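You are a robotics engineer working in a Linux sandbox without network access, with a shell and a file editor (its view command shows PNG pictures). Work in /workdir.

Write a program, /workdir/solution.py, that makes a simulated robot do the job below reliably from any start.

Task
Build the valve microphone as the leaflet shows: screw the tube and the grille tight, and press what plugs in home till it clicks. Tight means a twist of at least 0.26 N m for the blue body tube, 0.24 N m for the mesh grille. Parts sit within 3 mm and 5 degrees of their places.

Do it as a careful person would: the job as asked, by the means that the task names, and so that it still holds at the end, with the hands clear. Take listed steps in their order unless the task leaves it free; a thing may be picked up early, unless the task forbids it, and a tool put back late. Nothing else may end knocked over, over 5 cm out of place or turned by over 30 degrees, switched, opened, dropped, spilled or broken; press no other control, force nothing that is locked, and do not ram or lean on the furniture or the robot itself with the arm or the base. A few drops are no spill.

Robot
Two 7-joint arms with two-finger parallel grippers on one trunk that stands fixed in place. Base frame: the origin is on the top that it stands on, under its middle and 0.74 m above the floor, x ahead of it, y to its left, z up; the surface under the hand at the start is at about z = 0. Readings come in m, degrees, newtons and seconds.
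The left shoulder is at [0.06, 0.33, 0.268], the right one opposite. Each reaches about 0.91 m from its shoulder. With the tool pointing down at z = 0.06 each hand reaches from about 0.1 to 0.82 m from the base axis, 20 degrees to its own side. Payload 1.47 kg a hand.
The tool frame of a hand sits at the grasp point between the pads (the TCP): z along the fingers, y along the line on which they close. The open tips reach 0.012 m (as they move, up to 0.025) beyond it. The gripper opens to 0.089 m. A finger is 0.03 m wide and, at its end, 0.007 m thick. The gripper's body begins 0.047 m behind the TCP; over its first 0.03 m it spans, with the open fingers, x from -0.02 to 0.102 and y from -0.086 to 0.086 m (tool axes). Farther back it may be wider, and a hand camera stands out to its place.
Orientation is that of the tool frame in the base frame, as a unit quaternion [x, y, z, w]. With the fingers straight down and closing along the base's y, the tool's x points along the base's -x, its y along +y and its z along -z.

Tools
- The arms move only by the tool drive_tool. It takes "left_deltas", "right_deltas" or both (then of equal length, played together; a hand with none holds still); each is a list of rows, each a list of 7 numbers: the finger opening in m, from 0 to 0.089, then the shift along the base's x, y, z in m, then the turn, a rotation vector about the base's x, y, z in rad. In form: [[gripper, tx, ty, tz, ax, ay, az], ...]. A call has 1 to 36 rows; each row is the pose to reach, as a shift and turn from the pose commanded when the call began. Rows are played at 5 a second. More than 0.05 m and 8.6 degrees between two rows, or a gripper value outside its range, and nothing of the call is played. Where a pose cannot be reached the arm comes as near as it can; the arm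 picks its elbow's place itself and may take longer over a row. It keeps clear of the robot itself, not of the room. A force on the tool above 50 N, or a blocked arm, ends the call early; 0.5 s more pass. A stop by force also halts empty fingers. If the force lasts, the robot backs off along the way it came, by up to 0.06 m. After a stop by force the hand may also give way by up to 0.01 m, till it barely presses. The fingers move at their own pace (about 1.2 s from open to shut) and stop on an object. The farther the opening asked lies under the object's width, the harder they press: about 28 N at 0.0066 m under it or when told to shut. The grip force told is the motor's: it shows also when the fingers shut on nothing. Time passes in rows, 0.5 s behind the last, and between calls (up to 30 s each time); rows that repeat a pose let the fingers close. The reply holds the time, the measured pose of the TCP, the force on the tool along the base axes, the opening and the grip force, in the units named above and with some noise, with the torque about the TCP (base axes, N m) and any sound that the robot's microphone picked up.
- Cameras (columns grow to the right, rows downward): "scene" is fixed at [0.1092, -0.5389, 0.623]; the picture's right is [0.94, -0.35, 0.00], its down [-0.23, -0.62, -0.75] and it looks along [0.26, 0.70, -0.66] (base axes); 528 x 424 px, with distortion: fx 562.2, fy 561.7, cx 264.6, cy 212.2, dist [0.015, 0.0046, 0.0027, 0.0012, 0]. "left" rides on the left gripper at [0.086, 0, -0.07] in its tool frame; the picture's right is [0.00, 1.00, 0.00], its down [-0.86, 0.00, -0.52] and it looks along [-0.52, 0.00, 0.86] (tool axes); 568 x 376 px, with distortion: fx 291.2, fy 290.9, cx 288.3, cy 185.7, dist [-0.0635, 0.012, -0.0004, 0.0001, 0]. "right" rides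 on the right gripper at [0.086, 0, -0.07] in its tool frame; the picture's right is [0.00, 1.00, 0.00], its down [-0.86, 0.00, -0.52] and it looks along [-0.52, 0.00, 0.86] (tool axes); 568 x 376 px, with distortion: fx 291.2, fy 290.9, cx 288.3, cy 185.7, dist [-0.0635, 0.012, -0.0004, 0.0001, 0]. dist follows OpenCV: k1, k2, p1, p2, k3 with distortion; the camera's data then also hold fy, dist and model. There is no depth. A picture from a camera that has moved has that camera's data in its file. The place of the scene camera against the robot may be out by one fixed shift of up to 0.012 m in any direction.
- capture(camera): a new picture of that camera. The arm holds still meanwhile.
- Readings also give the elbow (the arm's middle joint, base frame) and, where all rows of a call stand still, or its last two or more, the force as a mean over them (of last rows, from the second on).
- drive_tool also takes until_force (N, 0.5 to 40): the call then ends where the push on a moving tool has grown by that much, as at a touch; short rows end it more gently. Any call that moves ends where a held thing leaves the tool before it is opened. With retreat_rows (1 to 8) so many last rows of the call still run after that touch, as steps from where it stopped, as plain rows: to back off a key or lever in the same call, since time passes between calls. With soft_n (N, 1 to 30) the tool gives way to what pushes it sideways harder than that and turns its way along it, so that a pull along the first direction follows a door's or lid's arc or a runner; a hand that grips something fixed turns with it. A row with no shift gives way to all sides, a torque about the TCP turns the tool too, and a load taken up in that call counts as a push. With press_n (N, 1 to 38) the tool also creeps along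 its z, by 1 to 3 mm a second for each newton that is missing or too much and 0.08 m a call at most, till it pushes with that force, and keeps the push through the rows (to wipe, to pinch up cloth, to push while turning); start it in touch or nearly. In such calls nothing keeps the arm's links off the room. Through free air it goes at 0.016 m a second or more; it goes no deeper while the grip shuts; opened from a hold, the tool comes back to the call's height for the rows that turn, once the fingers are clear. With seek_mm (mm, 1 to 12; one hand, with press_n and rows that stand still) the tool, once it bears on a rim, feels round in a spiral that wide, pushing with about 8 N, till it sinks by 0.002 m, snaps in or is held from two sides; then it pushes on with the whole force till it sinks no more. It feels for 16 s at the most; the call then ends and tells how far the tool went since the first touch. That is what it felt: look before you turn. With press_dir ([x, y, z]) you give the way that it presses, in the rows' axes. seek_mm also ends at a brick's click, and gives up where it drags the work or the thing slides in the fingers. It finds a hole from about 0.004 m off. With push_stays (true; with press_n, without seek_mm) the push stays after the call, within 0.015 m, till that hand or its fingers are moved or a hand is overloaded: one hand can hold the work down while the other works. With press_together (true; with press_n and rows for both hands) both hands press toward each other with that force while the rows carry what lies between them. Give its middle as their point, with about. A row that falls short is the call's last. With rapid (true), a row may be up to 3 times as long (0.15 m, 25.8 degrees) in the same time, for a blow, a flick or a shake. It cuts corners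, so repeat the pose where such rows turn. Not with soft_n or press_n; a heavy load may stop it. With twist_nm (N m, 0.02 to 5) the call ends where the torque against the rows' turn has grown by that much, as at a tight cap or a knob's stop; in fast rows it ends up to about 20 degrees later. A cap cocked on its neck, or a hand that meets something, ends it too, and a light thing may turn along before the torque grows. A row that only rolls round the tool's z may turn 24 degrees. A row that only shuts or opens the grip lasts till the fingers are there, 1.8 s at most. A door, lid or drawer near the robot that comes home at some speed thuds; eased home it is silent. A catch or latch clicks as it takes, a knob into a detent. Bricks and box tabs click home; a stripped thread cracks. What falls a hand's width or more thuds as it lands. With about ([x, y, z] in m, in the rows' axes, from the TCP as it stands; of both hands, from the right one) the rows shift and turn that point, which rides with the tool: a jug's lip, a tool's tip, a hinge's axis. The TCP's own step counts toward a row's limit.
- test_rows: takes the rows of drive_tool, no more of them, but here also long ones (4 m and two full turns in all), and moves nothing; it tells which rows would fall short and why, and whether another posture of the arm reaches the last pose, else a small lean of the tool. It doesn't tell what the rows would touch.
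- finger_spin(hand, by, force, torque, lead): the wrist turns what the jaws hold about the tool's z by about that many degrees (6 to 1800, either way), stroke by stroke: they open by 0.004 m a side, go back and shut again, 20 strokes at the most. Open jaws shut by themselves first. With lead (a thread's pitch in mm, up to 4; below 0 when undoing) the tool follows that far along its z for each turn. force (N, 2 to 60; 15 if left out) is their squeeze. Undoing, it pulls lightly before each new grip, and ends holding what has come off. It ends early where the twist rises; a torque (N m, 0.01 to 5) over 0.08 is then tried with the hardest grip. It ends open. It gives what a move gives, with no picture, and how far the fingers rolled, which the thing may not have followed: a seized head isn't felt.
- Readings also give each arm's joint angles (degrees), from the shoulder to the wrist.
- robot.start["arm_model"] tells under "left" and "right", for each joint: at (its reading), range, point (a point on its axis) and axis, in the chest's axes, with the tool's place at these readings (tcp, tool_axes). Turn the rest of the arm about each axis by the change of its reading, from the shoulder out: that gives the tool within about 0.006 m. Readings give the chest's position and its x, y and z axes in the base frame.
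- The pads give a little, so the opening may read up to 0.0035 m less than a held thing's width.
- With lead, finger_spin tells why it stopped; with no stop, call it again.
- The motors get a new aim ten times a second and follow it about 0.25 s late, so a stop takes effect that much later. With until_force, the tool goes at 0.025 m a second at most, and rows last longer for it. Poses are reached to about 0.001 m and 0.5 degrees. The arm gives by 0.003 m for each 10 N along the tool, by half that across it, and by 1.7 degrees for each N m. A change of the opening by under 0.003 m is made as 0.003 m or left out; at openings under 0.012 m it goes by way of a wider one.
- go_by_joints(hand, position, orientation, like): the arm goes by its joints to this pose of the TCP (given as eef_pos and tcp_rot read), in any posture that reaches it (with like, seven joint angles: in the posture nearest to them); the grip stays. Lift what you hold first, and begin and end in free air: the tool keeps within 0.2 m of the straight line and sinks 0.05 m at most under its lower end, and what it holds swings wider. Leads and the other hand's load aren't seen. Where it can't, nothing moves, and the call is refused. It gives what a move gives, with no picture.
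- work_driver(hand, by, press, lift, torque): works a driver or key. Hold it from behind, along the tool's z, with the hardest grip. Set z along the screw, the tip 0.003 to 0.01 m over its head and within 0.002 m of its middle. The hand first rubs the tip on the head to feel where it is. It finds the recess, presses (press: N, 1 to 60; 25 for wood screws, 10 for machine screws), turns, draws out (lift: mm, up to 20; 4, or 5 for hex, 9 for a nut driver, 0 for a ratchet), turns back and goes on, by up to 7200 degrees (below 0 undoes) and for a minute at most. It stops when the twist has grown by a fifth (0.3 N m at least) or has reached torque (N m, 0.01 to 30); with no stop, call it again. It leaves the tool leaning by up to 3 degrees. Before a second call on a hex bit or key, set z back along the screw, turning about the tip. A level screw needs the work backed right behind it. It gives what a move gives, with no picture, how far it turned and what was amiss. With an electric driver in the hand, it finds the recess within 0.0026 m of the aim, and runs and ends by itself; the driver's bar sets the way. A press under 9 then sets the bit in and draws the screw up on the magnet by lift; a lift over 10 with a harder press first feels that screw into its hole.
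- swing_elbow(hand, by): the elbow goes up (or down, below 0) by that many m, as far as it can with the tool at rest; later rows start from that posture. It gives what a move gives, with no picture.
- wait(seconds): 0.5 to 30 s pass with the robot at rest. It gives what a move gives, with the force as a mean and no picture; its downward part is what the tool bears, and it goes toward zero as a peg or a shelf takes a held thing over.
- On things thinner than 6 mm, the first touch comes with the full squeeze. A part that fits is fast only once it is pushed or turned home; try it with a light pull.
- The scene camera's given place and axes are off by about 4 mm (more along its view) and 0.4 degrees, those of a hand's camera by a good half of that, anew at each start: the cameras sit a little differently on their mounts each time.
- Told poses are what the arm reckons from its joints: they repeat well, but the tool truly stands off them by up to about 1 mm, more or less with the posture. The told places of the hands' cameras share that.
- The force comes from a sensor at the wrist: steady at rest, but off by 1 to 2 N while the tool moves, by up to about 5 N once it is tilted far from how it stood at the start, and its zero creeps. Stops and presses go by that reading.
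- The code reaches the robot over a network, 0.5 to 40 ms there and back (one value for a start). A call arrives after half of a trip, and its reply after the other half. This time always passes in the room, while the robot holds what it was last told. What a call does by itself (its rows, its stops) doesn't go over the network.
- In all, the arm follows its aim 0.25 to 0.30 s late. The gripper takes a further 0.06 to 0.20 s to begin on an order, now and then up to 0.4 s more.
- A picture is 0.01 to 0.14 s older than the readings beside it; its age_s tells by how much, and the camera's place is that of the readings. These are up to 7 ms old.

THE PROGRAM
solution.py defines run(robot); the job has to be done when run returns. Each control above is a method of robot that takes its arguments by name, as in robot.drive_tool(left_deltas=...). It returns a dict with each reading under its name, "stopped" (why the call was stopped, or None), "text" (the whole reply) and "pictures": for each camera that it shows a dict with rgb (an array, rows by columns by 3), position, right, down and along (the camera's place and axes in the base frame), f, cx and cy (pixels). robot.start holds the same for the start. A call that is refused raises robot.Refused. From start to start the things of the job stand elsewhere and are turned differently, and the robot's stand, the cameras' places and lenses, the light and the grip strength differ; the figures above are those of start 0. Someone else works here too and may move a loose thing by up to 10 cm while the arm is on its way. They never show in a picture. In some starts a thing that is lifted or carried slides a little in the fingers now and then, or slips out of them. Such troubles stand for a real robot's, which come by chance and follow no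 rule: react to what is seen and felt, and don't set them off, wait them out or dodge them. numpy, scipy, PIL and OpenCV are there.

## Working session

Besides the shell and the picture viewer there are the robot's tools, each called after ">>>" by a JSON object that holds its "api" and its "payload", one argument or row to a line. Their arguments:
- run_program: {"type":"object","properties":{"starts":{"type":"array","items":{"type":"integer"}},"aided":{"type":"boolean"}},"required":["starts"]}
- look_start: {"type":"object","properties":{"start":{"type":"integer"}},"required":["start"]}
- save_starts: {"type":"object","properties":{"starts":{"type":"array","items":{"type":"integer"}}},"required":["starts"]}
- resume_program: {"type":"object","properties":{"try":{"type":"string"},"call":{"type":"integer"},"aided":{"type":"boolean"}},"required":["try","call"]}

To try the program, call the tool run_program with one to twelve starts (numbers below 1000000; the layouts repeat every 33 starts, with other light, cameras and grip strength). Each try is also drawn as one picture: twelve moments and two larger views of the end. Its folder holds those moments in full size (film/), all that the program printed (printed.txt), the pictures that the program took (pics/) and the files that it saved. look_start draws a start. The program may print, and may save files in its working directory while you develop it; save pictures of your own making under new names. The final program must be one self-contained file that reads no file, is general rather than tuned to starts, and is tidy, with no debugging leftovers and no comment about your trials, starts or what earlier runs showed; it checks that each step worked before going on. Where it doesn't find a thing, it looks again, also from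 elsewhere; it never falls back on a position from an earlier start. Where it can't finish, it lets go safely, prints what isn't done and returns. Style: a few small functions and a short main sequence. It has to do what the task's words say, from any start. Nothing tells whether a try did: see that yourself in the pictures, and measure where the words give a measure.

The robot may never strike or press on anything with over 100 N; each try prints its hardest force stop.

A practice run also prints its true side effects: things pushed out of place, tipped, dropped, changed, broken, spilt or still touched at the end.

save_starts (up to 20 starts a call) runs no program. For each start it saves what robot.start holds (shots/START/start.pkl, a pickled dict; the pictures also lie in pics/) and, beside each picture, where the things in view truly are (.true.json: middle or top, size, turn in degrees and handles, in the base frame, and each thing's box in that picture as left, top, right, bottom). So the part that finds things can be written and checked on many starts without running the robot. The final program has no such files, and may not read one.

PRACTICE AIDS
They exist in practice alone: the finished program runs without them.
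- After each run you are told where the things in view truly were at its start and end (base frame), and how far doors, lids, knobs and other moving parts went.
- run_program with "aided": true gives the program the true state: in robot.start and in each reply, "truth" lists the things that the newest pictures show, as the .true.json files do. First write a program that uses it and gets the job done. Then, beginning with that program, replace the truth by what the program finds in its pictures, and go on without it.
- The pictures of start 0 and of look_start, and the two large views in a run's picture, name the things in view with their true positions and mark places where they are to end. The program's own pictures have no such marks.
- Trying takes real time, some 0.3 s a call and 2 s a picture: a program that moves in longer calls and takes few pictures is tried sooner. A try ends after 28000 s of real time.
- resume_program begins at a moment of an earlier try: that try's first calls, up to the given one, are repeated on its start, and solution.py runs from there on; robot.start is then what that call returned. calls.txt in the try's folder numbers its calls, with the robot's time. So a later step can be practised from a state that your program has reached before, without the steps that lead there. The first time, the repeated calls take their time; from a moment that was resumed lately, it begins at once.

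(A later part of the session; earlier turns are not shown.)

```bash
cd /workdir; for s in 101 122; do d=runs/041_start$s; echo == $s; grep -n "rubber ring" $d/log.txt | tail -7 | cut -c1-200; done; grep -n "entered tube\|laid tube\|sought tube" runs/041_start122/log.txt | cut -c1-200;  sed -n 1030,1075p runs/041_start122/log.txt | cut -c1-250 | grep -v go_by
```

```text
== 101
673:relate rubber ring [0.68 0.65 0.81 0.59] [-0.19 -0.01  0.27] [ 0.19 -0.11  0.  ] [-0.52 -0.33 -0.26] [ 0.19  0.07 -0.33] [-0.12 -0.89 -0.09] c=[270.4 225.7 188.1] tilt=0.6 TRUE [270. 226. 189.] ti
680:in hand rubber ring 0.51 c=[268.7 225.7 142.9] tilt=0.4 c=[268.9 225.7 142.6] tilt=0.3 0.42 TRUE [269. 226. 143.] tilt=1 yaw=97.0
681:relate rubber ring [0.5  0.63 0.55 0.57] [-0.17  0.01  0.26] [ 0.06 -0.09  0.  ] [ 0.04 -0.18  0.11] [ 0.24  0.01 -0.08] [ 0.03 -0.95 -0.01] c=[268.9 225.7 142.6] tilt=0.4 TRUE [269. 226. 143.] ti
691:MOVED rubber ring [269. 226. 136.] -> [272. 225.  74.] by #505
710:fell rubber ring c=[269.8 225.2  64.5] tilt=0.4 TRUE [272. 225.  74.] tilt=19 yaw=96.0
713:DONE rubber ring c=[269.8 225.2  64.5] tilt=0.4 TRUE [272. 225.  74.] tilt=19 yaw=96.0
808:MOVED rubber ring [272. 225.  74.] -> [269. 225.  66.] by #589
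== 122
757:relate rubber ring [0.7  0.61 0.56 0.47] [ 0.   -0.01 -0.01] [-0.01 -0.03  0.  ] [-0.9  -0.51  0.62] [ 0.35  0.09 -0.06] [0.58 0.24 0.73] c=[286.2 -91.5 187.9] tilt=0.0 TRUE [286. -91. 188.] tilt=
764:in hand rubber ring 0.44 c=[286.3 -92.  142.7] tilt=0.4 c=[286.  -92.2 143. ] tilt=0.4 0.32 TRUE [286. -92. 143.] tilt=1 yaw=-40.0
765:relate rubber ring [0.51 0.59 0.49 0.44] [ 0.28  0.   -0.42] [-0.09  0.14  0.  ] [ 0.08  0.49 -0.61] [ 0.24 -0.08  0.1 ] [1.08 0.65 0.4 ] c=[286.  -92.1 143.1] tilt=0.3 TRUE [286. -92. 143.] tilt=
775:MOVED rubber ring [287. -92. 136.] -> [289. -92.  74.] by #567
779:fell rubber ring c=[286.3 -91.9  64.3] tilt=0.2 TRUE [289. -92.  74.] tilt=21 yaw=-42.0
783:DONE rubber ring c=[286.3 -91.9  64.3] tilt=0.2 TRUE [289. -92.  74.] tilt=21 yaw=-42.0
1054:MOVED rubber ring [287. -92.  73.] -> [285. -92.  66.] by #766
1070:entered tube 8.23 c=[284.9 -91.2 123.5] tilt=0.3 TRUE [285. -91. 124.] tilt=1 yaw=-70.0
1073:sought tube 2 59 6.73 c=[284.7 -90.8 122. ] tilt=0.8 TRUE [284. -91. 122.] tilt=1 yaw=-70.0
1085:laid tube 7.73 3.54 c=[285.9 -91.6 118.8] tilt=0.3 TRUE [286. -92. 119.] tilt=0 yaw=-70.0
found capsule 0.70 c=[ 222.  -382.2   15.3] tilt=90.6 TRUE [ 223. -381.   15.] tilt=90 yaw=56.0
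fitting ('left', 0.0) ('right', 0.0)
seat tube [0. 0. 0.]
== CHECKPOINT 750 held cpu=173
route [0.77 0.   0.  ] 8
  #757 t=1148.5 wait seconds=0.5 -> p=[ 334.6 -721.8  331.1] F=[ 0.55 -1.17 -0.93] M=[ 0.17  0.09 -0.03] w=88.8 g=0.0 
  #758 capture left
vantage right 4.19 [ 0.11 -0.06  0.06] 0.25
route [0.61 0.14 0.  ] 32
  #763 t=1159.1 wait seconds=0.5 -> p=[ 293.9 -174.4  106.5] F=[ 0.58 -1.34 -0.87] M=[ 0.17  0.07 -0.15] w=88.8 g=0.1 
  #764 capture right
in hand tube 0.49 c=[284.5 -91.8 231.9] tilt=0.7 c=[284.9 -91.7 231.9] tilt=0.4 0.22 TRUE [284. -92. 232.] tilt=1 yaw=-69.0
relate tube [0.6  0.48 0.41 0.42] [ 0.23  0.02 -0.11] [-0.08  0.34  0.  ] [0.78 1.7  0.88] [-0.11 -0.32  0.44] [-0.    0.61 -0.85] c=[284.6 -91.4 232. ] tilt=0.4 TRUE [284. -92. 232.] tilt=1 yaw=-69.0
  #765 t=1161.2 drive_tool left_deltas=2x[40.8   0.98  0.5   0.64  0.08 -0.36  0.27] -> p=[285.7 -92.4 268.1] F=[-0.1 -0.2 -1.5] M=[ 0.04 -0.03  0.  ] w=50.1 g=25.5 
MOVED rubber ring [287. -92.  73.] -> [285. -92.  66.] by #766
  #766 t=1166.1 drive_tool left_deltas=12x[  40.8     0.18   -0.4  -101.86    0.08   -0.37   -0.3 ] until_force=4 -> p=[286.  -93.1 166.1] F=[-0.3 -0.3 -1.6] M=[ 0.05 -0.04  0.  ] w=50.1 g=25.6 
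  #767 t=1167.2 wait seconds=0.5 -> p=[ 294.  -174.4  106.5] F=[ 0.61 -1.42 -0.86] M=[ 0.16  0.07 -0.14] w=88.8 g=0.1 
  #768 capture left
  #769 t=1168.3 wait seconds=0.5 -> p=[ 294.  -174.4  106.5] F=[ 0.63 -1.43 -0.86] M=[ 0.15  0.05 -0.15] w=88.8 g=0.1 
  #770 capture right
in hand tube 0.55 c=[285.9 -91.5 130.5] tilt=0.5 c=[285.9 -91.3 130.4] tilt=0.6 0.47 TRUE [286. -91. 131.] tilt=1 yaw=-69.0
relate tube [0.62 0.47 0.67 0.66] [ 0.15  0.12 -0.09] [-0.3  -0.02  0.  ] [-0.56 -0.17  0.25] [-0.27 -0.06  0.32] [-0.14  0.12 -0.52] c=[286.2 -91.4 130.6] tilt=0.8 TRUE [286. -91. 131.] tilt=1 yaw=-69.0
  #771 t=1170.5 drive_tool left_deltas=3x[40.8  -1.26  0.04 -2.73  0.18  0.43 -0.53] -> p=[284.5 -93.6 163.7] F=[-0.09 -0.22 -1.74] M=[ 0.03 -0.02  0.  ] w=50.1 g=25.3 
  #772 t=1171.4 drive_tool left_deltas=2x[40.8  -0.04  0.26 -0.26 -0.07 -0.04 -0.32] -> p=[285.1 -92.7 163.3] F=[ 0.1 -0.1 -1.5] M=[ 0.02  0.   -0.01] w=50.1 g=25.7 
  #773 t=1172.3 drive_tool left_deltas=2x[40.8  -0.4  -0.28 -0.02  0.17 -0.17  0.02] -> p=[284.4 -93.8 162.9] F=[ 0.1 -0.3 -1.8] M=[0.05 0.   0.  ] w=50.1 g=25.4 
  #774 t=1173.2 drive_tool left_deltas=2x[40.8   0.02  0.38  0.22 -0.07 -0.04  0.02] -> p=[284.1 -92.2 163.3] F=[-0.3 -0.2 -1.6] M=[ 0.03 -0.05 -0.01] w=50.1 g=25.5 
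== CHECKPOINT 774 presented cpu=178
  #775 t=1174.8 wait seconds=1 -> p=[ 294.  -174.4  106.5] F=[ 0.65 -1.43 -0.84] M=[ 0.17  0.08 -0.15] w=88.8 g=0.1 
  #776 t=1176.9 drive_tool left_deltas=15x[ 40.8    0.44  -0.76 -14.73  -0.12  -0.07   0.04] until_force=3 -> p=[284.9 -93.1 158.5] F=[ 0.5 -0.3 -2.1] M=[-0.01 -0.06 -0.01] w=50.1 g=25.5 stopped in row 8 (left hand): the force on the tool changed by 
  #777 t=1177.9 wait seconds=0.5 -> p=[ 294.  -174.4  106.5] F=[ 0.66 -1.38 -0.85] M=[ 0.16  0.07 -0.13] w=88.8 g=0.0 
entered tube 8.23 c=[284.9 -91.2 123.5] tilt=0.3 TRUE [285. -91. 124.] tilt=1 yaw=-70.0
  #778 t=1179.2 drive_tool left_deltas=4x[40.8  -0.32  0.56 -1.16  0.11  0.08  0.  ] -> p=[284.5 -92.9 158. ] F=[ 1.48 -1.01 -0.82] M=[-0.07 -0.21  0.  ] w=50.1 g=25.5 
  #779 t=1180.5 drive_tool left_deltas=4x[40.8  -0.21  0.37 -0.76  0.07  0.05  0.  ] -> p=[284.2 -92.6 157.4] F=[ 2.19 -1.35 -0.4 ] M=[-0.12 -0.23 -0.01] w=50.1 g=24.9 
sought tube 2 59 6.73 c=[284.7 -90.8 122. ] tilt=0.8 TRUE [284. -91. 122.] tilt=1 yaw=-70.0
  #780 t=1181.9 drive_tool left_deltas=4x[40.8   0.93 -0.1   0.17 -0.05 -0.04  0.06] -> p=[284.5 -92.8 157.3] F=[ 1.22 -0.97 -0.62] M=[-0.06 -0.14  0.  ] w=50.1 g=25.3 
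  #781 t=1183.2 drive_tool left_deltas=4x[40.8   0.49  0.01 -0.08 -0.01 -0.01  0.04] -> p=[285.  -92.2 157. ] F=[-0.37 -2.12 -1.3 ] M=[-0.13 -0.03 -0.02] w=50.1 g=25.7 
```

```bash
cd /workdir; d=runs/041_start128; sed -n '1490,1520p;1594,1600p' $d/log.txt | cut -c1-250 | grep -v go_by; echo ....; sed -n '1810,1850p;1895,1916p' $d/log.txt | cut -c1-250 | grep -v go_by
```

```text
in hand post 0.63 c=[ 203.4 -128.7  109.2] tilt=0.6 c=[ 201.9 -129.1  110.5] tilt=0.2 0.43 TRUE [ 203. -129.  110.] tilt=0 yaw=-179.0
relate post [0.66 0.49 0.59 0.46] [-0.14 -0.04  0.19] [-0.03 -0.47  0.02] [-3.3  -2.36  0.12] [-0.08 -0.12  0.27] [0.54 0.9  0.13] c=[ 202.8 -128.7  109.3] tilt=0.3 TRUE [ 203. -129.  110.] tilt=0 yaw=-179.0
  #1099 t=1743.2 drive_tool right_deltas=2x[ 0.   -4.02 -1.82  1.53 -0.35 -0.09 -0.1 ] -> p=[ 221.6 -130.9  160.2] F=[ 0.  -0.2 -0.4] M=[ 0.03 -0.02 -0.04] w=8.2 g=27.7 
  #1100 t=1744.2 drive_tool right_deltas=2x[ 0.    0.28  0.18 -5.97 -0.35 -0.09 -0.1 ] until_force=4 -> p=[ 222.  -130.5  154.2] F=[ 0.  -0.2 -0.5] M=[ 0.04 -0.01 -0.04] w=8.2 g=28.2 
  #1101 t=1745.3 wait seconds=0.5 -> p=[ 222.  -130.5  154.2] F=[ 0.07 -0.15 -0.44] M=[ 0.03 -0.02 -0.02] w=8.2 g=28.1 
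  #1102 capture right
  #1103 t=1746.4 wait seconds=0.5 -> p=[ 222.  -130.5  154.2] F=[ 0.05 -0.12 -0.45] M=[ 0.03 -0.03 -0.02] w=8.2 g=27.9 
  #1104 capture left
in hand post 0.63 c=[ 199.4 -130.8  105.6] tilt=0.4 c=[ 199.  -130.5  104.7] tilt=0.2 0.40 TRUE [ 199. -131.  105.] tilt=0 yaw=-179.0
relate post [0.69 0.51 0.62 0.47] [ 0.17  0.21 -0.06] [ 0.1  -0.35 -0.11] [0.2  0.1  0.31] [-0.07 -0.02 -0.01] [0.81 1.03 0.07] c=[ 199.2 -130.9  105.5] tilt=0.1 TRUE [ 199. -131.  105.] tilt=0 yaw=-179.0
  #1105 t=1748.5 drive_tool right_deltas=3x[ 0.   -0.22  0.32 -3.37  0.05 -0.02  0.38] -> p=[ 221.5 -129.8  151.1] F=[ 0.13 -0.12 -0.41] M=[ 0.02 -0.04 -0.02] w=8.2 g=28.6 
  #1106 t=1749.5 drive_tool right_deltas=2x[ 0.    0.17 -0.23 -0.16  0.01  0.05 -0.08] -> p=[ 221.7 -130.6  150.8] F=[ 0.1 -0.1 -0.5] M=[ 0.02  0.   -0.02] w=8.2 g=27.7 
  #1107 t=1750.5 drive_tool right_deltas=2x[ 0.    0.05  0.25  0.02  0.01  0.05 -0.08] -> p=[ 221.2 -129.8  150.7] F=[ 0.  -0.2 -0.6] M=[ 0.03  0.   -0.03] w=8.2 g=28.2 
  #1108 t=1751.4 drive_tool right_deltas=2x[ 0.    0.35 -0.23  0.08  0.01  0.05 -0.08] -> p=[ 222.7 -130.3  150.9] F=[ 0.  -0.1 -0.5] M=[ 0.02 -0.01 -0.02] w=8.2 g=28.3 
== CHECKPOINT 1108 presented cpu=162
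  #1109 t=1753.0 wait seconds=1 -> p=[ 222.6 -130.2  150.9] F=[-0.04 -0.07 -0.45] M=[ 0.01 -0.01 -0.01] w=8.2 g=27.8 
  #1110 t=1754.6 drive_tool right_deltas=26x[  0.    -0.82   0.02 -25.97   0.01   0.08  -0.14] until_force=3 -> p=[ 222.4 -130.2  147.6] F=[-0.2 -0.3  0.4] M=[ 0.01  0.03 -0.03] w=8.2 g=28.4 stopped in row 5 (right hand): the force on the tool change
  #1111 t=1755.6 wait seconds=0.5 -> p=[ 222.4 -130.2  147.6] F=[-0.15 -0.35  0.39] M=[ 0.03  0.02 -0.05] w=8.2 g=28.0 
entered post 20.68 c=[ 199.6 -130.8   98.9] tilt=0.0 TRUE [ 199. -131.   99.] tilt=0 yaw=-179.0
  #1112 t=1757.0 drive_tool right_deltas=4x[ 0.   -0.03 -0.07 -0.34 -0.02  0.   -0.  ] -> p=[ 222.4 -130.2  147.6] F=[-0.14 -0.32  0.34] M=[ 0.02  0.03 -0.04] w=8.2 g=27.7 
  #1113 t=1758.4 drive_tool right_deltas=4x[ 0.   -0.03 -0.07 -0.35 -0.02  0.   -0.  ] -> p=[ 222.4 -130.2  147.6] F=[-0.09 -0.28  0.33] M=[ 0.02  0.03 -0.03] w=8.2 g=28.1 
  #1114 t=1759.7 drive_tool right_deltas=4x[ 0.   -0.03 -0.07 -0.35 -0.02  0.   -0.  ] -> p=[ 222.6 -130.2  147.6] F=[-0.05 -0.43  3.19] M=[ 0.01  0.08 -0.05] w=8.2 g=28.0 
  #1115 t=1761.1 drive_tool right_deltas=4x[ 0.   -0.15 -0.26  0.15  0.01 -0.    0.  ] -> p=[ 222.6 -130.1  147.6] F=[-0.01 -0.37  3.19] M=[ 0.    0.09 -0.04] w=8.2 g=27.6 
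  #1116 t=1762.5 drive_tool right_deltas=4x[ 0.    0.63  0.15  0.15  0.01 -0.    0.  ] -> p=[ 222.6 -130.1  147.6] F=[-0.04 -0.35  3.2 ] M=[ 0.    0.08 -0.02] w=8.2 g=27.7 
  #1117 t=1763.8 drive_tool right_deltas=4x[ 0.   -0.1   0.68  0.15  0.01 -0.    0.  ] -> p=[ 222.6 -130.1  147.6] F=[-0.04 -0.32  3.14] M=[ 0.02  0.07 -0.05] w=8.2 g=27.9 
  #1118 t=1765.2 drive_tool right_deltas=4x[ 0.   -0.65  0.14  0.14  0.01 -0.    0.  ] -> p=[ 222.6 -130.1  147.6] F=[-0.05 -0.3   3.17] M=[ 0.    0.08 -0.01] w=8.2 g=28.4 
  #1119 t=1766.6 drive_tool right_deltas=4x[ 0.   -0.4  -0.5   0.14  0.01 -0.    0.  ] -> p=[ 221.8 -130.8  147.7] F=[ 0.34 -0.05  0.65] M=[ 0.03 -0.04 -0.03] w=8.2 g=28.0 
  #1120 t=1768.0 drive_tool right_deltas=4x[ 0.   -0.03 -0.06 -0.3  -0.01  0.   -0.  ] -> p=[ 222.1 -130.8  147.6] F=[ 0.28 -0.21  3.28] M=[ 0.01  0.   -0.02] w=8.2 g=27.7 
  #1121 t=1769.3 drive_tool right_deltas=4x[ 0.    0.2  -0.62  0.16  0.01 -0.    0.  ] -> p=[ 222.1 -130.8  147.6] F=[ 0.22 -0.21  3.26] M=[ 0.    0.03 -0.01] w=8.2 g=28.2 
  #1122 t=1770.7 drive_tool right_deltas=4x[ 0.    0.64 -0.25  0.16  0.01 -0.    0.  ] -> p=[ 222.2 -131.6  147.6] F=[-0.42  0.42  0.4 ] M=[ 0.06  0.03 -0.02] w=8.2 g=27.5 
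  #1123 t=1772.0 drive_tool right_deltas=4x[ 0.   -0.03 -0.07 -0.34 -0.02  0.   -0.  ] -> p=[ 222.5 -131.5  147.5] F=[-0.3   0.03  3.31] M=[0.01 0.09 0.01] w=8.2 g=27.3 
  #1197 t=1873.4 drive_tool right_deltas=4x[ 0.   -0.04 -0.07 -0.35 -0.02  0.   -0.  ] -> p=[ 225.5 -130.4  147.5] F=[ 0.28 -0.67  2.8 ] M=[-0.03  0.06 -0.03] w=8.2 g=27.7 
  #1198 t=1874.7 drive_tool right_deltas=4x[ 0.   -0.36  0.61  0.08  0.   -0.    0.  ] -> p=[ 225.4 -130.   147.5] F=[ 0.39 -1.62  3.4 ] M=[-0.11  0.05 -0.02] w=8.2 g=28.0 
  #1199 t=1876.1 drive_tool right_deltas=4x[ 0.    0.02  0.04  0.18  0.01 -0.    0.  ] -> p=[ 225.4 -129.9  147.5] F=[ 0.29 -1.31  3.36] M=[-0.08  0.04 -0.03] w=8.2 g=28.1 
  #1200 t=1877.5 drive_tool right_deltas=4x[ 0.    0.02  0.04  0.18  0.01 -0.    0.  ] -> p=[ 224.5 -130.4  147.8] F=[ 0.02 -0.32  0.27] M=[ 0.02  0.03 -0.05] w=8.2 g=28.1 
  #1201 t=1878.8 drive_tool right_deltas=4x[ 0.   -0.04 -0.08 -0.36 -0.02  0.   -0.  ] -> p=[ 224.5 -130.4  147.8] F=[-0.1  -0.35  0.22] M=[ 0.01  0.   -0.04] w=8.2 g=28.2 
TROUBLE the post did not go in
  #1202 t=1882.8 drive_tool right_deltas=17x[ 0.    0.    0.   76.15  0.    0.    0.  ] until_force=8 -> p=[ 224.3 -130.   223.1] F=[-0.3 -0.1 -0.7] M=[ 0.02 -0.02 -0.03] w=8.2 g=27.5 
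....
  #1365 t=2129.2 wait seconds=0.5 -> p=[ 190.  -114.8  222.1] F=[-0.49 -0.77  0.18] M=[ 0.15 -0.11  0.03] w=81.9 g=27.9 
  #1366 capture left
in hand pop screen 0.56 c=[ 188.  -129.8  205.2] tilt=1.8 c=[ 187.7 -129.8  205. ] tilt=0.4 0.47 TRUE [ 188. -128.  205.] tilt=2 yaw=-9.0
relate pop screen [0.69 0.46 0.36 0.5 ] [-0.23  0.09  0.01] [ 1.25 -0.45  0.37] [-0.07 -0.4   0.23] [-0.06  0.07  0.56] [-1.21  0.17 -0.44] c=[ 187.7 -130.1  205.2] tilt=0.6 TRUE [ 188. -128.  205.] tilt=2 yaw=-9.0
  #1367 t=2131.1 drive_tool right_deltas=2x[70.    0.54 -0.84  0.18  0.4   0.59  0.54] -> p=[ 190.6 -115.9  222.1] F=[-0.5 -0.7  0.3] M=[ 0.15 -0.1   0.03] w=81.9 g=27.8 
  #1368 t=2132.1 drive_tool right_deltas=2x[70.   -0.06  0.26 -5.82  0.17 -0.05 -0.04] until_force=4 -> p=[ 190.6 -115.6  216.9] F=[-0.5 -0.7  0.1] M=[ 0.13 -0.11  0.03] w=81.9 g=28.4 
  #1369 t=2133.1 wait seconds=0.5 -> p=[ 190.6 -115.6  217. ] F=[-0.48 -0.76  0.14] M=[ 0.14 -0.1   0.03] w=81.9 g=28.1 
  #1370 capture right
  #1371 t=2134.2 wait seconds=0.5 -> p=[ 190.6 -115.6  217. ] F=[-0.48 -0.8   0.12] M=[ 0.15 -0.09  0.02] w=81.9 g=28.3 
  #1372 capture left
in hand pop screen 0.49 c=[ 188.4 -130.5  199.8] tilt=0.4 c=[ 188.3 -130.9  200. ] tilt=0.1 0.46 TRUE [ 189. -128.  199.] tilt=1 yaw=-8.0
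relate pop screen [0.6  0.45 0.31 0.51] [-0.11  0.1  -0.05] [ 2.67 -0.84 -0.02] [0.09 0.13 0.66] [0.02 0.03 0.65] [-0.68 -0.12  0.41] c=[ 187.8 -130.7  199.8] tilt=2.5 TRUE [ 189. -128.  199.] tilt=1 yaw=-8.0
  #1373 t=2136.3 drive_tool right_deltas=3x[70.   -0.2  -0.24 -2.74  0.34 -2.45  0.5 ] -> p=[ 190.5 -115.6  213.8] F=[-0.34 -0.84  0.17] M=[ 0.15 -0.12  0.03] w=81.9 g=27.8 
  #1374 t=2137.3 drive_tool right_deltas=2x[70.   -0.06 -0.14  0.27 -0.14  0.03 -0.04] -> p=[ 190.6 -115.5  213.9] F=[-0.4 -0.8  0.3] M=[ 0.17 -0.09  0.01] w=81.9 g=28.1 
  #1375 t=2138.2 drive_tool right_deltas=2x[70.   -0.12 -0.2   0.21 -0.14  0.03 -0.04] -> p=[ 190.7 -115.6  214.1] F=[-0.4 -0.8  0.1] M=[ 0.15 -0.1   0.02] w=81.9 g=27.9 
  #1376 t=2139.2 drive_tool right_deltas=2x[70.   -0.18 -0.14  0.09  0.11  0.14 -0.13] -> p=[ 190.6 -115.7  214.2] F=[-0.5 -0.8  0.2] M=[ 0.16 -0.1   0.03] w=81.9 g=28.1 
== CHECKPOINT 1376 presented cpu=176
  #1377 t=2140.7 wait seconds=1 -> p=[ 190.6 -115.7  214.2] F=[-0.49 -0.84  0.14] M=[ 0.16 -0.12  0.04] w=81.9 g=27.2 
  #1378 t=2142.8 drive_tool right_deltas=20x[ 70.    -0.2   -0.14 -19.94   0.19   0.23  -0.21] until_force=3 -> p=[ 189.5 -115.8  208.8] F=[-0.9 -0.7  0.5] M=[ 0.19 -0.06  0.02] w=81.9 g=28.2 stopped in row 7 (right hand): the force on the tool chang
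  #1379 t=2143.8 wait seconds=0.5 -> p=[ 189.5 -115.8  208.8] F=[-0.95 -0.64  0.36] M=[ 0.19 -0.07  0.02] w=81.9 g=27.9 
entered pop screen 12.55 c=[ 187.4 -130.8  191.4] tilt=0.6 TRUE [ 188. -129.  191.] tilt=2 yaw=-8.0
  #1380 t=2145.2 drive_tool right_deltas=4x[70.   -0.11 -0.22 -0.54 -0.05  0.03 -0.  ] -> p=[ 189.6 -115.8  208.8] F=[-0.95 -0.68  0.38] M=[ 0.15 -0.05  0.01] w=81.9 g=27.2 
  #1381 t=2146.6 drive_tool right_deltas=4x[70.   -0.11 -0.22 -0.53 -0.05  0.03 -0.  ] -> p=[ 189.4 -115.6  208.5] F=[-1.29 -0.73  2.74] M=[ 0.1  -0.05  0.01] w=81.9 g=28.1 
  #1382 t=2147.9 drive_tool right_deltas=4x[70.   -0.18 -0.31 -0.04 -0.    0.   -0.  ] -> p=[ 189.6 -116.3  208.6] F=[-1.88  0.13  1.01] M=[0.19 0.   0.  ] w=81.9 g=27.7 
  #1383 t=2149.3 drive_tool right_deltas=4x[70.   -0.09 -0.17 -0.4  -0.04  0.02 -0.  ] -> p=[ 189.4 -116.1  208.4] F=[-1.64 -0.57  2.92] M=[0.11 0.01 0.  ] w=81.9 g=28.0 
  #1384 t=2150.7 drive_tool right_deltas=4x[70.    0.61  0.12 -0.   -0.    0.   -0.  ] -> p=[ 189.4 -116.1  208.4] F=[-1.65 -0.52  2.88] M=[0.12 0.01 0.  ] w=81.9 g=28.2 
  #1385 t=2152.0 drive_tool right_deltas=4x[70.   -0.11  0.64 -0.01 -0.    0.   -0.  ] -> p=[ 189.4 -116.1  208.4] F=[-1.71 -0.52  2.87] M=[0.12 0.01 0.  ] w=81.9 g=27.5 
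  #1386 t=2153.4 drive_tool right_deltas=4x[70.   -0.66  0.1  -0.01 -0.    0.   -0.  ] -> p=[ 189.4 -116.1  208.3] F=[-1.73 -0.5   2.88] M=[0.12 0.01 0.  ] w=81.9 g=28.0 
  #1387 t=2154.8 drive_tool right_deltas=4x[70.   -0.42 -0.54 -0.01 -0.    0.   -0.  ] -> p=[ 189.3 -116.1  208.3] F=[-1.75 -0.47  2.89] M=[0.13 0.01 0.01] w=81.9 g=28.0 
  #1388 t=2156.1 drive_tool right_deltas=4x[70.    0.19 -0.66 -0.01 -0.    0.   -0.  ] -> p=[ 188.9 -117.2  207.4] F=[-0.79  0.8   0.78] M=[ 0.26 -0.07  0.02] w=81.9 g=28.1 
  #1389 t=2157.5 drive_tool right_deltas=4x[70.   -0.1  -0.19 -0.45 -0.04  0.02 -0.  ] -> p=[ 188.8 -116.9  207.4] F=[-1.    0.59  0.29] M=[ 0.23 -0.07  0.02] w=81.9 g=28.0 
  #1390 t=2158.9 drive_tool right_deltas=4x[70.   -0.12 -0.23 -0.55 -0.05  0.03 -0.  ] -> p=[ 189.2 -117.4  206.6] F=[-2.02  1.11  1.16] M=[ 0.31 -0.01  0.01] w=81.9 g=27.6 
sought pop screen 11 53 10.34 c=[ 187.1 -132.4  189.2] tilt=0.5 TRUE [ 188. -130.  189.] tilt=2 yaw=-8.0
  #1391 t=2160.2 drive_tool right_deltas=4x[70.   -0.36  0.46 -0.1   0.03  0.01  0.04] -> p=[ 189.  -117.3  206.5] F=[-1.33  0.14  0.57] M=[ 0.22 -0.07  0.03] w=81.9 g=28.1 
  #1392 t=2161.6 drive_tool right_deltas=4x[70.   -0.24  0.14 -0.28 -0.    0.02  0.02] -> p=[ 189.  -117.3  206.5] F=[-1.3  -0.16  0.48] M=[ 0.23 -0.08  0.03] w=81.9 g=28.1 
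  #1393 t=2163.0 drive_tool right_deltas=4x[70.   -0.25  0.04 -0.32 -0.02  0.02  0.01] -> p=[ 188.3 -117.2  205.7] F=[-0.28 -0.14  0.36] M=[ 0.19 -0.12  0.04] w=81.9 g=28.0 
  #1394 t=2164.3 drive_tool right_deltas=4x[70.   -0.02  0.05 -0.3  -0.01  0.01  0.  ] -> p=[ 188.3 -117.2  205.7] F=[-0.42 -0.4   0.31] M=[ 0.16 -0.12  0.04] w=81.9 g=28.2 
  #1395 t=2165.7 drive_tool right_deltas=4x[70.   -0.06 -0.03 -0.34 -0.02  0.01  0.  ] -> p=[ 188.3 -117.2  205.7] F=[-0.46 -0.4   0.23] M=[ 0.16 -0.12  0.04] w=81.9 g=27.6 
  #1396 t=2167.1 drive_tool right_deltas=4x[70.   -0.21 -0.31 -1.   -0.08  0.05 -0.  ] -> p=[ 188.3 -117.1  204.8] F=[-0.37 -0.54  0.22] M=[ 0.17 -0.13  0.04] w=81.9 g=28.1 
  #1397 t=2168.5 drive_tool right_deltas=4x[70.   -0.19 -0.35 -1.   -0.08  0.05 -0.  ] -> p=[ 188.3 -117.2  203.7] F=[ 2.06 -0.16  1.41] M=[ 0.2  -0.3   0.05] w=81.9 g=28.2 
  #1442 t=2230.8 drive_tool right_deltas=4x[70.   -0.16 -0.31 -0.95 -0.07  0.06 -0.01] -> p=[ 188.7 -118.2  195.9] F=[-0.07 -0.49  5.76] M=[0.08 0.   0.04] w=81.9 g=27.6 
  #1443 t=2232.1 drive_tool right_deltas=4x[70.   -0.15 -0.3  -0.95 -0.06  0.06 -0.01] -> p=[ 188.7 -118.2  195.9] F=[-0.07 -0.5   5.75] M=[ 0.08 -0.03  0.06] w=81.9 g=28.5 
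  #1444 t=2233.5 drive_tool right_deltas=4x[70.   -0.15 -0.31 -0.95 -0.06  0.06 -0.01] -> p=[ 188.7 -118.2  195.9] F=[-0.12 -0.48  5.74] M=[ 0.09 -0.03  0.06] w=81.9 g=27.9 
  #1445 t=2234.9 drive_tool right_deltas=4x[70.   -0.16 -0.3  -0.95 -0.06  0.06 -0.01] -> p=[ 188.8 -117.9  195.7] F=[-0.29 -0.78  6.16] M=[0.   0.   0.06] w=81.9 g=27.9 
  #1446 t=2236.2 drive_tool right_deltas=4x[70.   -0.21 -0.39 -0.98 -0.08  0.06 -0.01] -> p=[ 188.8 -117.8  195.7] F=[-0.57 -1.13  6.55] M=[-0.01  0.03  0.04] w=81.9 g=27.7 
  #1447 t=2237.6 drive_tool right_deltas=4x[70.   -0.28 -0.5  -1.03 -0.09  0.07 -0.01] -> p=[ 188.8 -117.8  195.7] F=[-0.54 -1.04  6.47] M=[ 0.02 -0.01  0.06] w=81.9 g=27.9 
  #1448 t=2239.0 drive_tool right_deltas=4x[70.   -0.27 -0.47 -1.02 -0.09  0.07 -0.01] -> p=[ 188.9 -117.7  195.6] F=[-0.56 -0.96  6.37] M=[0.   0.02 0.05] w=81.9 g=27.7 
  #1449 t=2240.3 drive_tool right_deltas=4x[70.   -0.27 -0.45 -1.01 -0.09  0.07 -0.01] -> p=[ 188.9 -117.7  195.6] F=[-0.58 -0.92  6.3 ] M=[0.04 0.01 0.06] w=81.9 g=27.8 
  #1450 t=2241.7 drive_tool right_deltas=4x[70.   -0.27 -0.44 -1.01 -0.08  0.07 -0.01] -> p=[ 188.9 -117.7  195.6] F=[-0.59 -0.85  6.26] M=[0.05 0.02 0.05] w=81.9 g=28.1 
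  #1451 t=2243.1 drive_tool right_deltas=4x[70.   -0.28 -0.42 -1.01 -0.08  0.07 -0.01] -> p=[ 188.9 -117.7  195.6] F=[-0.56 -0.8   6.2 ] M=[0.03 0.   0.06] w=81.9 g=28.2 
  #1452 t=2244.4 drive_tool right_deltas=4x[70.   -0.27 -0.4  -1.   -0.08  0.07 -0.01] -> p=[ 188.9 -117.7  195.6] F=[-0.55 -0.75  6.14] M=[0.06 0.   0.06] w=81.9 g=27.7 
  #1453 t=2245.8 drive_tool right_deltas=4x[70.   -0.26 -0.39 -1.   -0.08  0.07 -0.01] -> p=[ 188.9 -117.6  195.6] F=[-0.54 -0.72  6.08] M=[0.05 0.01 0.05] w=81.9 g=27.8 
  #1454 t=2247.2 drive_tool right_deltas=4x[70.   -0.26 -0.38 -0.99 -0.08  0.07 -0.  ] -> p=[ 188.9 -117.6  195.6] F=[-0.54 -0.66  6.03] M=[0.03 0.02 0.05] w=81.9 g=27.9 
  #1455 t=2248.6 drive_tool right_deltas=4x[70.   -0.26 -0.36 -0.99 -0.08  0.07 -0.  ] -> p=[ 188.9 -117.6  195.6] F=[-0.51 -0.64  5.99] M=[0.04 0.02 0.05] w=81.9 g=27.7 
pressed pop screen 5.85 -0.33 c=[ 186.7 -132.9  178.5] tilt=1.4 TRUE [ 187. -130.  179.] tilt=1 yaw=-8.0
  #1456 t=2249.9 drive_tool right_deltas=4x[70.    0.3   0.55  1.19  0.1  -0.08  0.01] -> p=[ 189.1 -117.9  195.9] F=[-1.17 -0.31  4.9 ] M=[0.12 0.06 0.03] w=81.9 g=27.9 
  #1457 t=2251.3 drive_tool right_deltas=4x[70.    0.1   0.54  0.96  0.09 -0.06  0.02] -> p=[ 188.8 -117.8  196.3] F=[-0.86 -1.04  2.16] M=[ 0.09 -0.04  0.03] w=81.9 g=27.8 
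  #1458 t=2252.7 drive_tool right_deltas=4x[70.    0.02  0.1   0.37  0.02 -0.02  0.  ] -> p=[ 188.8 -117.8  196.3] F=[-1.03 -1.1   1.76] M=[ 0.09 -0.05  0.04] w=81.9 g=27.8 
  #1459 t=2254.0 drive_tool right_deltas=4x[70.   -0.04  0.05  0.28  0.01 -0.01  0.  ] -> p=[ 188.8 -117.7  196.3] F=[-1.06 -1.01  1.74] M=[ 0.1  -0.06  0.04] w=81.9 g=28.1 
  #1460 t=2255.4 drive_tool right_deltas=4x[70.   -0.05  0.07  0.28  0.01 -0.01  0.01] -> p=[ 188.8 -117.8  196.4] F=[-0.92 -0.9   0.98] M=[ 0.11 -0.07  0.03] w=81.9 g=28.7 
TROUBLE the pop screen did not click home
  #1461 t=2256.6 drive_tool left_deltas=3x[89.  0.  0.  0.  0.  0.  0.] -> p=[ 246.6 -187.4  172.6] F=[ 0.81  0.5  -1.11] M=[0.02 0.23 0.1 ] w=88.7 g=0.0 
```

```bash
cd /workdir; d=runs/041_start128; sed -n '1791,1809p' $d/log.txt | cut -c1-250; sed -n '1850,1894p' $d/log.txt | cut -c1-170 | awk 'NR%3==0'; grep -n "^base\|found base" $d/log.txt | cut -c1-200; ls $d | grep -v "view\|state"; sed -n '1395,1400p' $d/calls.txt | cut -c1-300
```

```text
== CHECKPOINT 1348 held cpu=173
route [1.03 0.   0.  ] 8
  #1349 t=2101.7 go_by_joints hand=right -> p=[ 332.3 -429.5  220.6] F=[-0.3  0.  -0.2] M=[ 0.02 -0.07 -0.01] w=81.9 g=27.7 q=[-17. -11.   2. 129.  -6.  90. -13.] dq=0 
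  #1350 t=2103.0 go_by_joints hand=right -> p=[ 342.  -331.1  238.8] F=[-0.3 -0.6  0. ] M=[ 0.1  -0.1  -0.04] w=81.9 g=27.4 q=[  3. -13.   3. 128.  -7.  93. -14.] dq=1 
  #1351 t=2104.3 go_by_joints hand=right -> p=[ 317.1 -239.3  256.9] F=[-0.3 -0.7  0.1] M=[ 0.12 -0.09 -0.04] w=81.9 g=28.3 q=[ 24. -15.   2. 127.  -7.  96. -14.] dq=1 
  #1352 t=2105.5 go_by_joints hand=right -> p=[ 263.8 -164.4  275. ] F=[ 0.1 -0.9  0.1] M=[ 0.15 -0.07 -0.03] w=81.9 g=27.8 q=[ 44. -17.   2. 126.  -7. 100. -14.] dq=1 
  #1353 t=2106.7 go_by_joints hand=right -> p=[ 190.8 -115.6  292.5] F=[-0.4 -0.6 -0.1] M=[ 0.11 -0.09  0.02] w=81.9 g=28.3 q=[ 64. -19.   2. 125.  -7. 104. -15.] dq=2 
  #1354 t=2110.2 drive_tool right_deltas=9x[ 70.    -0.1    0.43 -70.4    0.01  -0.19   0.02] until_force=8 -> p=[ 190.1 -114.7  221.9] F=[-0.4 -0.7  0.3] M=[ 0.15 -0.1   0.02] w=81.9 g=28.3 
  #1355 t=2111.3 wait seconds=0.5 -> p=[ 190.  -114.7  222.1] F=[-0.55 -0.68  0.18] M=[ 0.13 -0.13  0.04] w=81.9 g=27.5 
  #1356 capture right
vantage left 1.93 [0.12 0.02 0.06] 0.00
route [2.32 1.64 0.  ] 128
  #1357 t=2114.2 go_by_joints hand=left -> p=[331.2 751.7 446.9] F=[ 0.8  0.  -0.4] M=[-0.01  0.13  0.07] w=88.7 g=0.0 q=[-37.   1. -21.  82.   1.  88.  -1.] dq=25 
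  #1358 t=2115.7 go_by_joints hand=left -> p=[477.2 572.2 437.1] F=[ 0.5 -0.3 -0.2] M=[0.04 0.09 0.01] w=88.7 g=0.1 q=[-26.  -2. -11.  88.  14.  88. -25.] dq=15 
  #1359 t=2116.9 go_by_joints hand=left -> p=[528.3 355.  442.5] F=[ 0.8 -0.8 -0.4] M=[ 0.08  0.12 -0.05] w=88.7 g=0.1 q=[-15.  -6.  -3.  94.  29.  88. -52.] dq=5 
  #1360 t=2119.3 go_by_joints hand=left -> p=[531.6  79.6 552.5] F=[ 0.2 -0.2 -0.8] M=[-0.02  0.05 -0.14] w=88.7 g=0.1 q=[  16.  -10.   -8.  102.   68.   70. -137.] dq=4 
  #1361 t=2121.6 go_by_joints hand=left -> p=[499.2 -41.7 459.4] F=[ 0.4 -0.1 -1.1] M=[-0.07  0.12 -0.15] w=88.7 g=0.0 q=[ 21.   7.  -1.  90.  61.  80. -66.] dq=6 
  #1362 t=2123.9 go_by_joints hand=left -> p=[ 429.9 -130.2  358.8] F=[ 0.8  0.2 -1.3] M=[-0.08  0.23 -0.12] w=88.7 g=0.0 q=[33. 24. -3. 79. 55. 91.  4.] dq=1 
  #1363 t=2126.1 go_by_joints hand=left -> p=[ 340.1 -177.4  261.6] F=[ 0.5  0.1 -1.4] M=[-0.01  0.25 -0.03] w=88.7 g=0.1 q=[ 43.  40.  -3.  68.  51. 103.  73.] dq=3 
  #1399 t=2171.2 drive_tool right_deltas=4x[70.    0.11  0.02 -0.84 -0.03  0.02 -0.  ] -> p=[ 188.6 -117.3  201.7] F=[1.14 0.25 1.14] M=[ 0.21 -0.19  0.04] w=81.9 g=28.4 
  #1402 t=2175.3 drive_tool right_deltas=4x[70.   -0.03 -0.17 -0.91 -0.06  0.03 -0.  ] -> p=[ 188.2 -117.7  199.3] F=[1.83 0.04 1.27] M=[ 0.17 -0.25  0.05] w=81.9 g=27.8 
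  #1405 t=2179.4 drive_tool right_deltas=4x[70.   -0.21 -0.14 -0.93 -0.06  0.04  0.01] -> p=[ 188.5 -117.7  196.6] F=[1.75 0.72 1.38] M=[ 0.21 -0.28  0.07] w=81.9 g=27.8 
  #1408 t=2184.2 drive_tool right_deltas=4x[70.    0.13 -0.17 -0.88 -0.04  0.03 -0.01] -> p=[ 188.9 -117.9  195.9] F=[0.37 0.03 5.2 ] M=[ 0.15 -0.04  0.06] w=81.9 g=27.7 
  #1411 t=2188.3 drive_tool right_deltas=4x[70.   -0.04 -0.17 -0.9  -0.04  0.05 -0.  ] -> p=[ 188.9 -118.   195.8] F=[ 0.35 -0.11  5.2 ] M=[ 0.12 -0.04  0.06] w=81.9 g=27
  #1414 t=2192.4 drive_tool right_deltas=4x[70.   -0.06 -0.2  -0.91 -0.05  0.05 -0.01] -> p=[ 188.8 -118.1  195.8] F=[ 0.3  -0.16  5.31] M=[ 0.1  -0.03  0.06] w=81.9 g=28
  #1417 t=2196.5 drive_tool right_deltas=4x[70.   -0.06 -0.21 -0.91 -0.05  0.05 -0.01] -> p=[ 188.8 -118.1  195.8] F=[ 0.26 -0.22  5.39] M=[ 0.09 -0.03  0.07] w=81.9 g=27
  #1420 t=2200.6 drive_tool right_deltas=4x[70.   -0.08 -0.23 -0.92 -0.05  0.05 -0.01] -> p=[ 188.8 -118.1  195.9] F=[ 0.19 -0.25  5.47] M=[ 0.09 -0.03  0.07] w=81.9 g=27
  #1423 t=2204.8 drive_tool right_deltas=4x[70.   -0.09 -0.25 -0.93 -0.06  0.05 -0.01] -> p=[ 188.8 -118.2  195.9] F=[ 0.18 -0.33  5.52] M=[ 0.09 -0.02  0.06] w=81.9 g=28
  #1426 t=2208.9 drive_tool right_deltas=4x[70.   -0.1  -0.25 -0.93 -0.06  0.05 -0.01] -> p=[ 188.8 -118.2  195.9] F=[ 0.14 -0.33  5.61] M=[ 0.07 -0.03  0.06] w=81.9 g=28
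  #1429 t=2213.0 drive_tool right_deltas=4x[70.   -0.12 -0.26 -0.93 -0.06  0.05 -0.01] -> p=[ 188.8 -118.2  195.9] F=[ 0.07 -0.37  5.66] M=[ 0.09 -0.01  0.05] w=81.9 g=27
  #1432 t=2217.1 drive_tool right_deltas=4x[70.   -0.12 -0.27 -0.94 -0.06  0.05 -0.01] -> p=[ 188.8 -118.2  195.9] F=[ 0.02 -0.39  5.73] M=[ 0.08 -0.04  0.07] w=81.9 g=28
  #1435 t=2221.2 drive_tool right_deltas=4x[70.   -0.14 -0.29 -0.94 -0.06  0.06 -0.01] -> p=[ 188.7 -118.2  195.9] F=[-0.04 -0.45  5.72] M=[ 0.08 -0.05  0.07] w=81.9 g=27
  #1438 t=2225.3 drive_tool right_deltas=4x[70.   -0.16 -0.3  -0.95 -0.06  0.06 -0.01] -> p=[ 188.7 -118.2  195.9] F=[-0.07 -0.44  5.75] M=[ 0.07 -0.04  0.07] w=81.9 g=28
  #1441 t=2229.4 drive_tool right_deltas=4x[70.   -0.15 -0.31 -0.95 -0.06  0.06 -0.01] -> p=[ 188.7 -118.2  195.9] F=[-0.09 -0.53  5.75] M=[ 0.08 -0.03  0.06] w=81.9 g=28
65:found base 0.73 c=[201.4 -73.6  41. ] tilt=0.0 TRUE [201. -73.  42.] tilt=0 yaw=3.0
843:base 0.41 [-1.29 -3.07  0.4 ] c=[199.8 -75.3  41.8] tilt=0.3 TRUE [200. -73.  42.] tilt=0 yaw=3.0
855:base c=[199.8 -75.3  41.8] tilt=0.3 TRUE [199. -74.  42.] tilt=0 yaw=1.0
1264:found base 0.61 c=[199.9 -75.2  41.9] tilt=0.0 TRUE [199. -74.  42.] tilt=0 yaw=1.0
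1416:base 0.50 [1.32 0.77 0.14] c=[200.7 -72.   42.8] tilt=0.2 TRUE [199. -73.  42.] tilt=0 yaw=2.0
1429:base c=[200.7 -72.   42.8] tilt=0.2 TRUE [197. -75.  42.] tilt=0 yaw=-9.0
1662:found base 0.45 c=[198.4 -74.8  43.1] tilt=0.0 TRUE [197. -75.  42.] tilt=0 yaw=-9.0
1978:found base 0.39 c=[199.3 -75.5  43.9] tilt=0.2 TRUE [197. -75.  42.] tilt=0 yaw=-9.0
2169:found base 0.56 c=[197.1 -75.9  42. ] tilt=0.0 TRUE [197. -75.  42.] tilt=0 yaw=-9.0
calls.txt
film
film.png
log.txt
pics
printed.txt
solution.py
1395 2165.7 s drive_tool
1396 2167.1 s drive_tool
1397 2168.5 s drive_tool
1398 2169.8 s drive_tool
1399 2171.2 s drive_tool
1400 2172.6 s drive_tool
```

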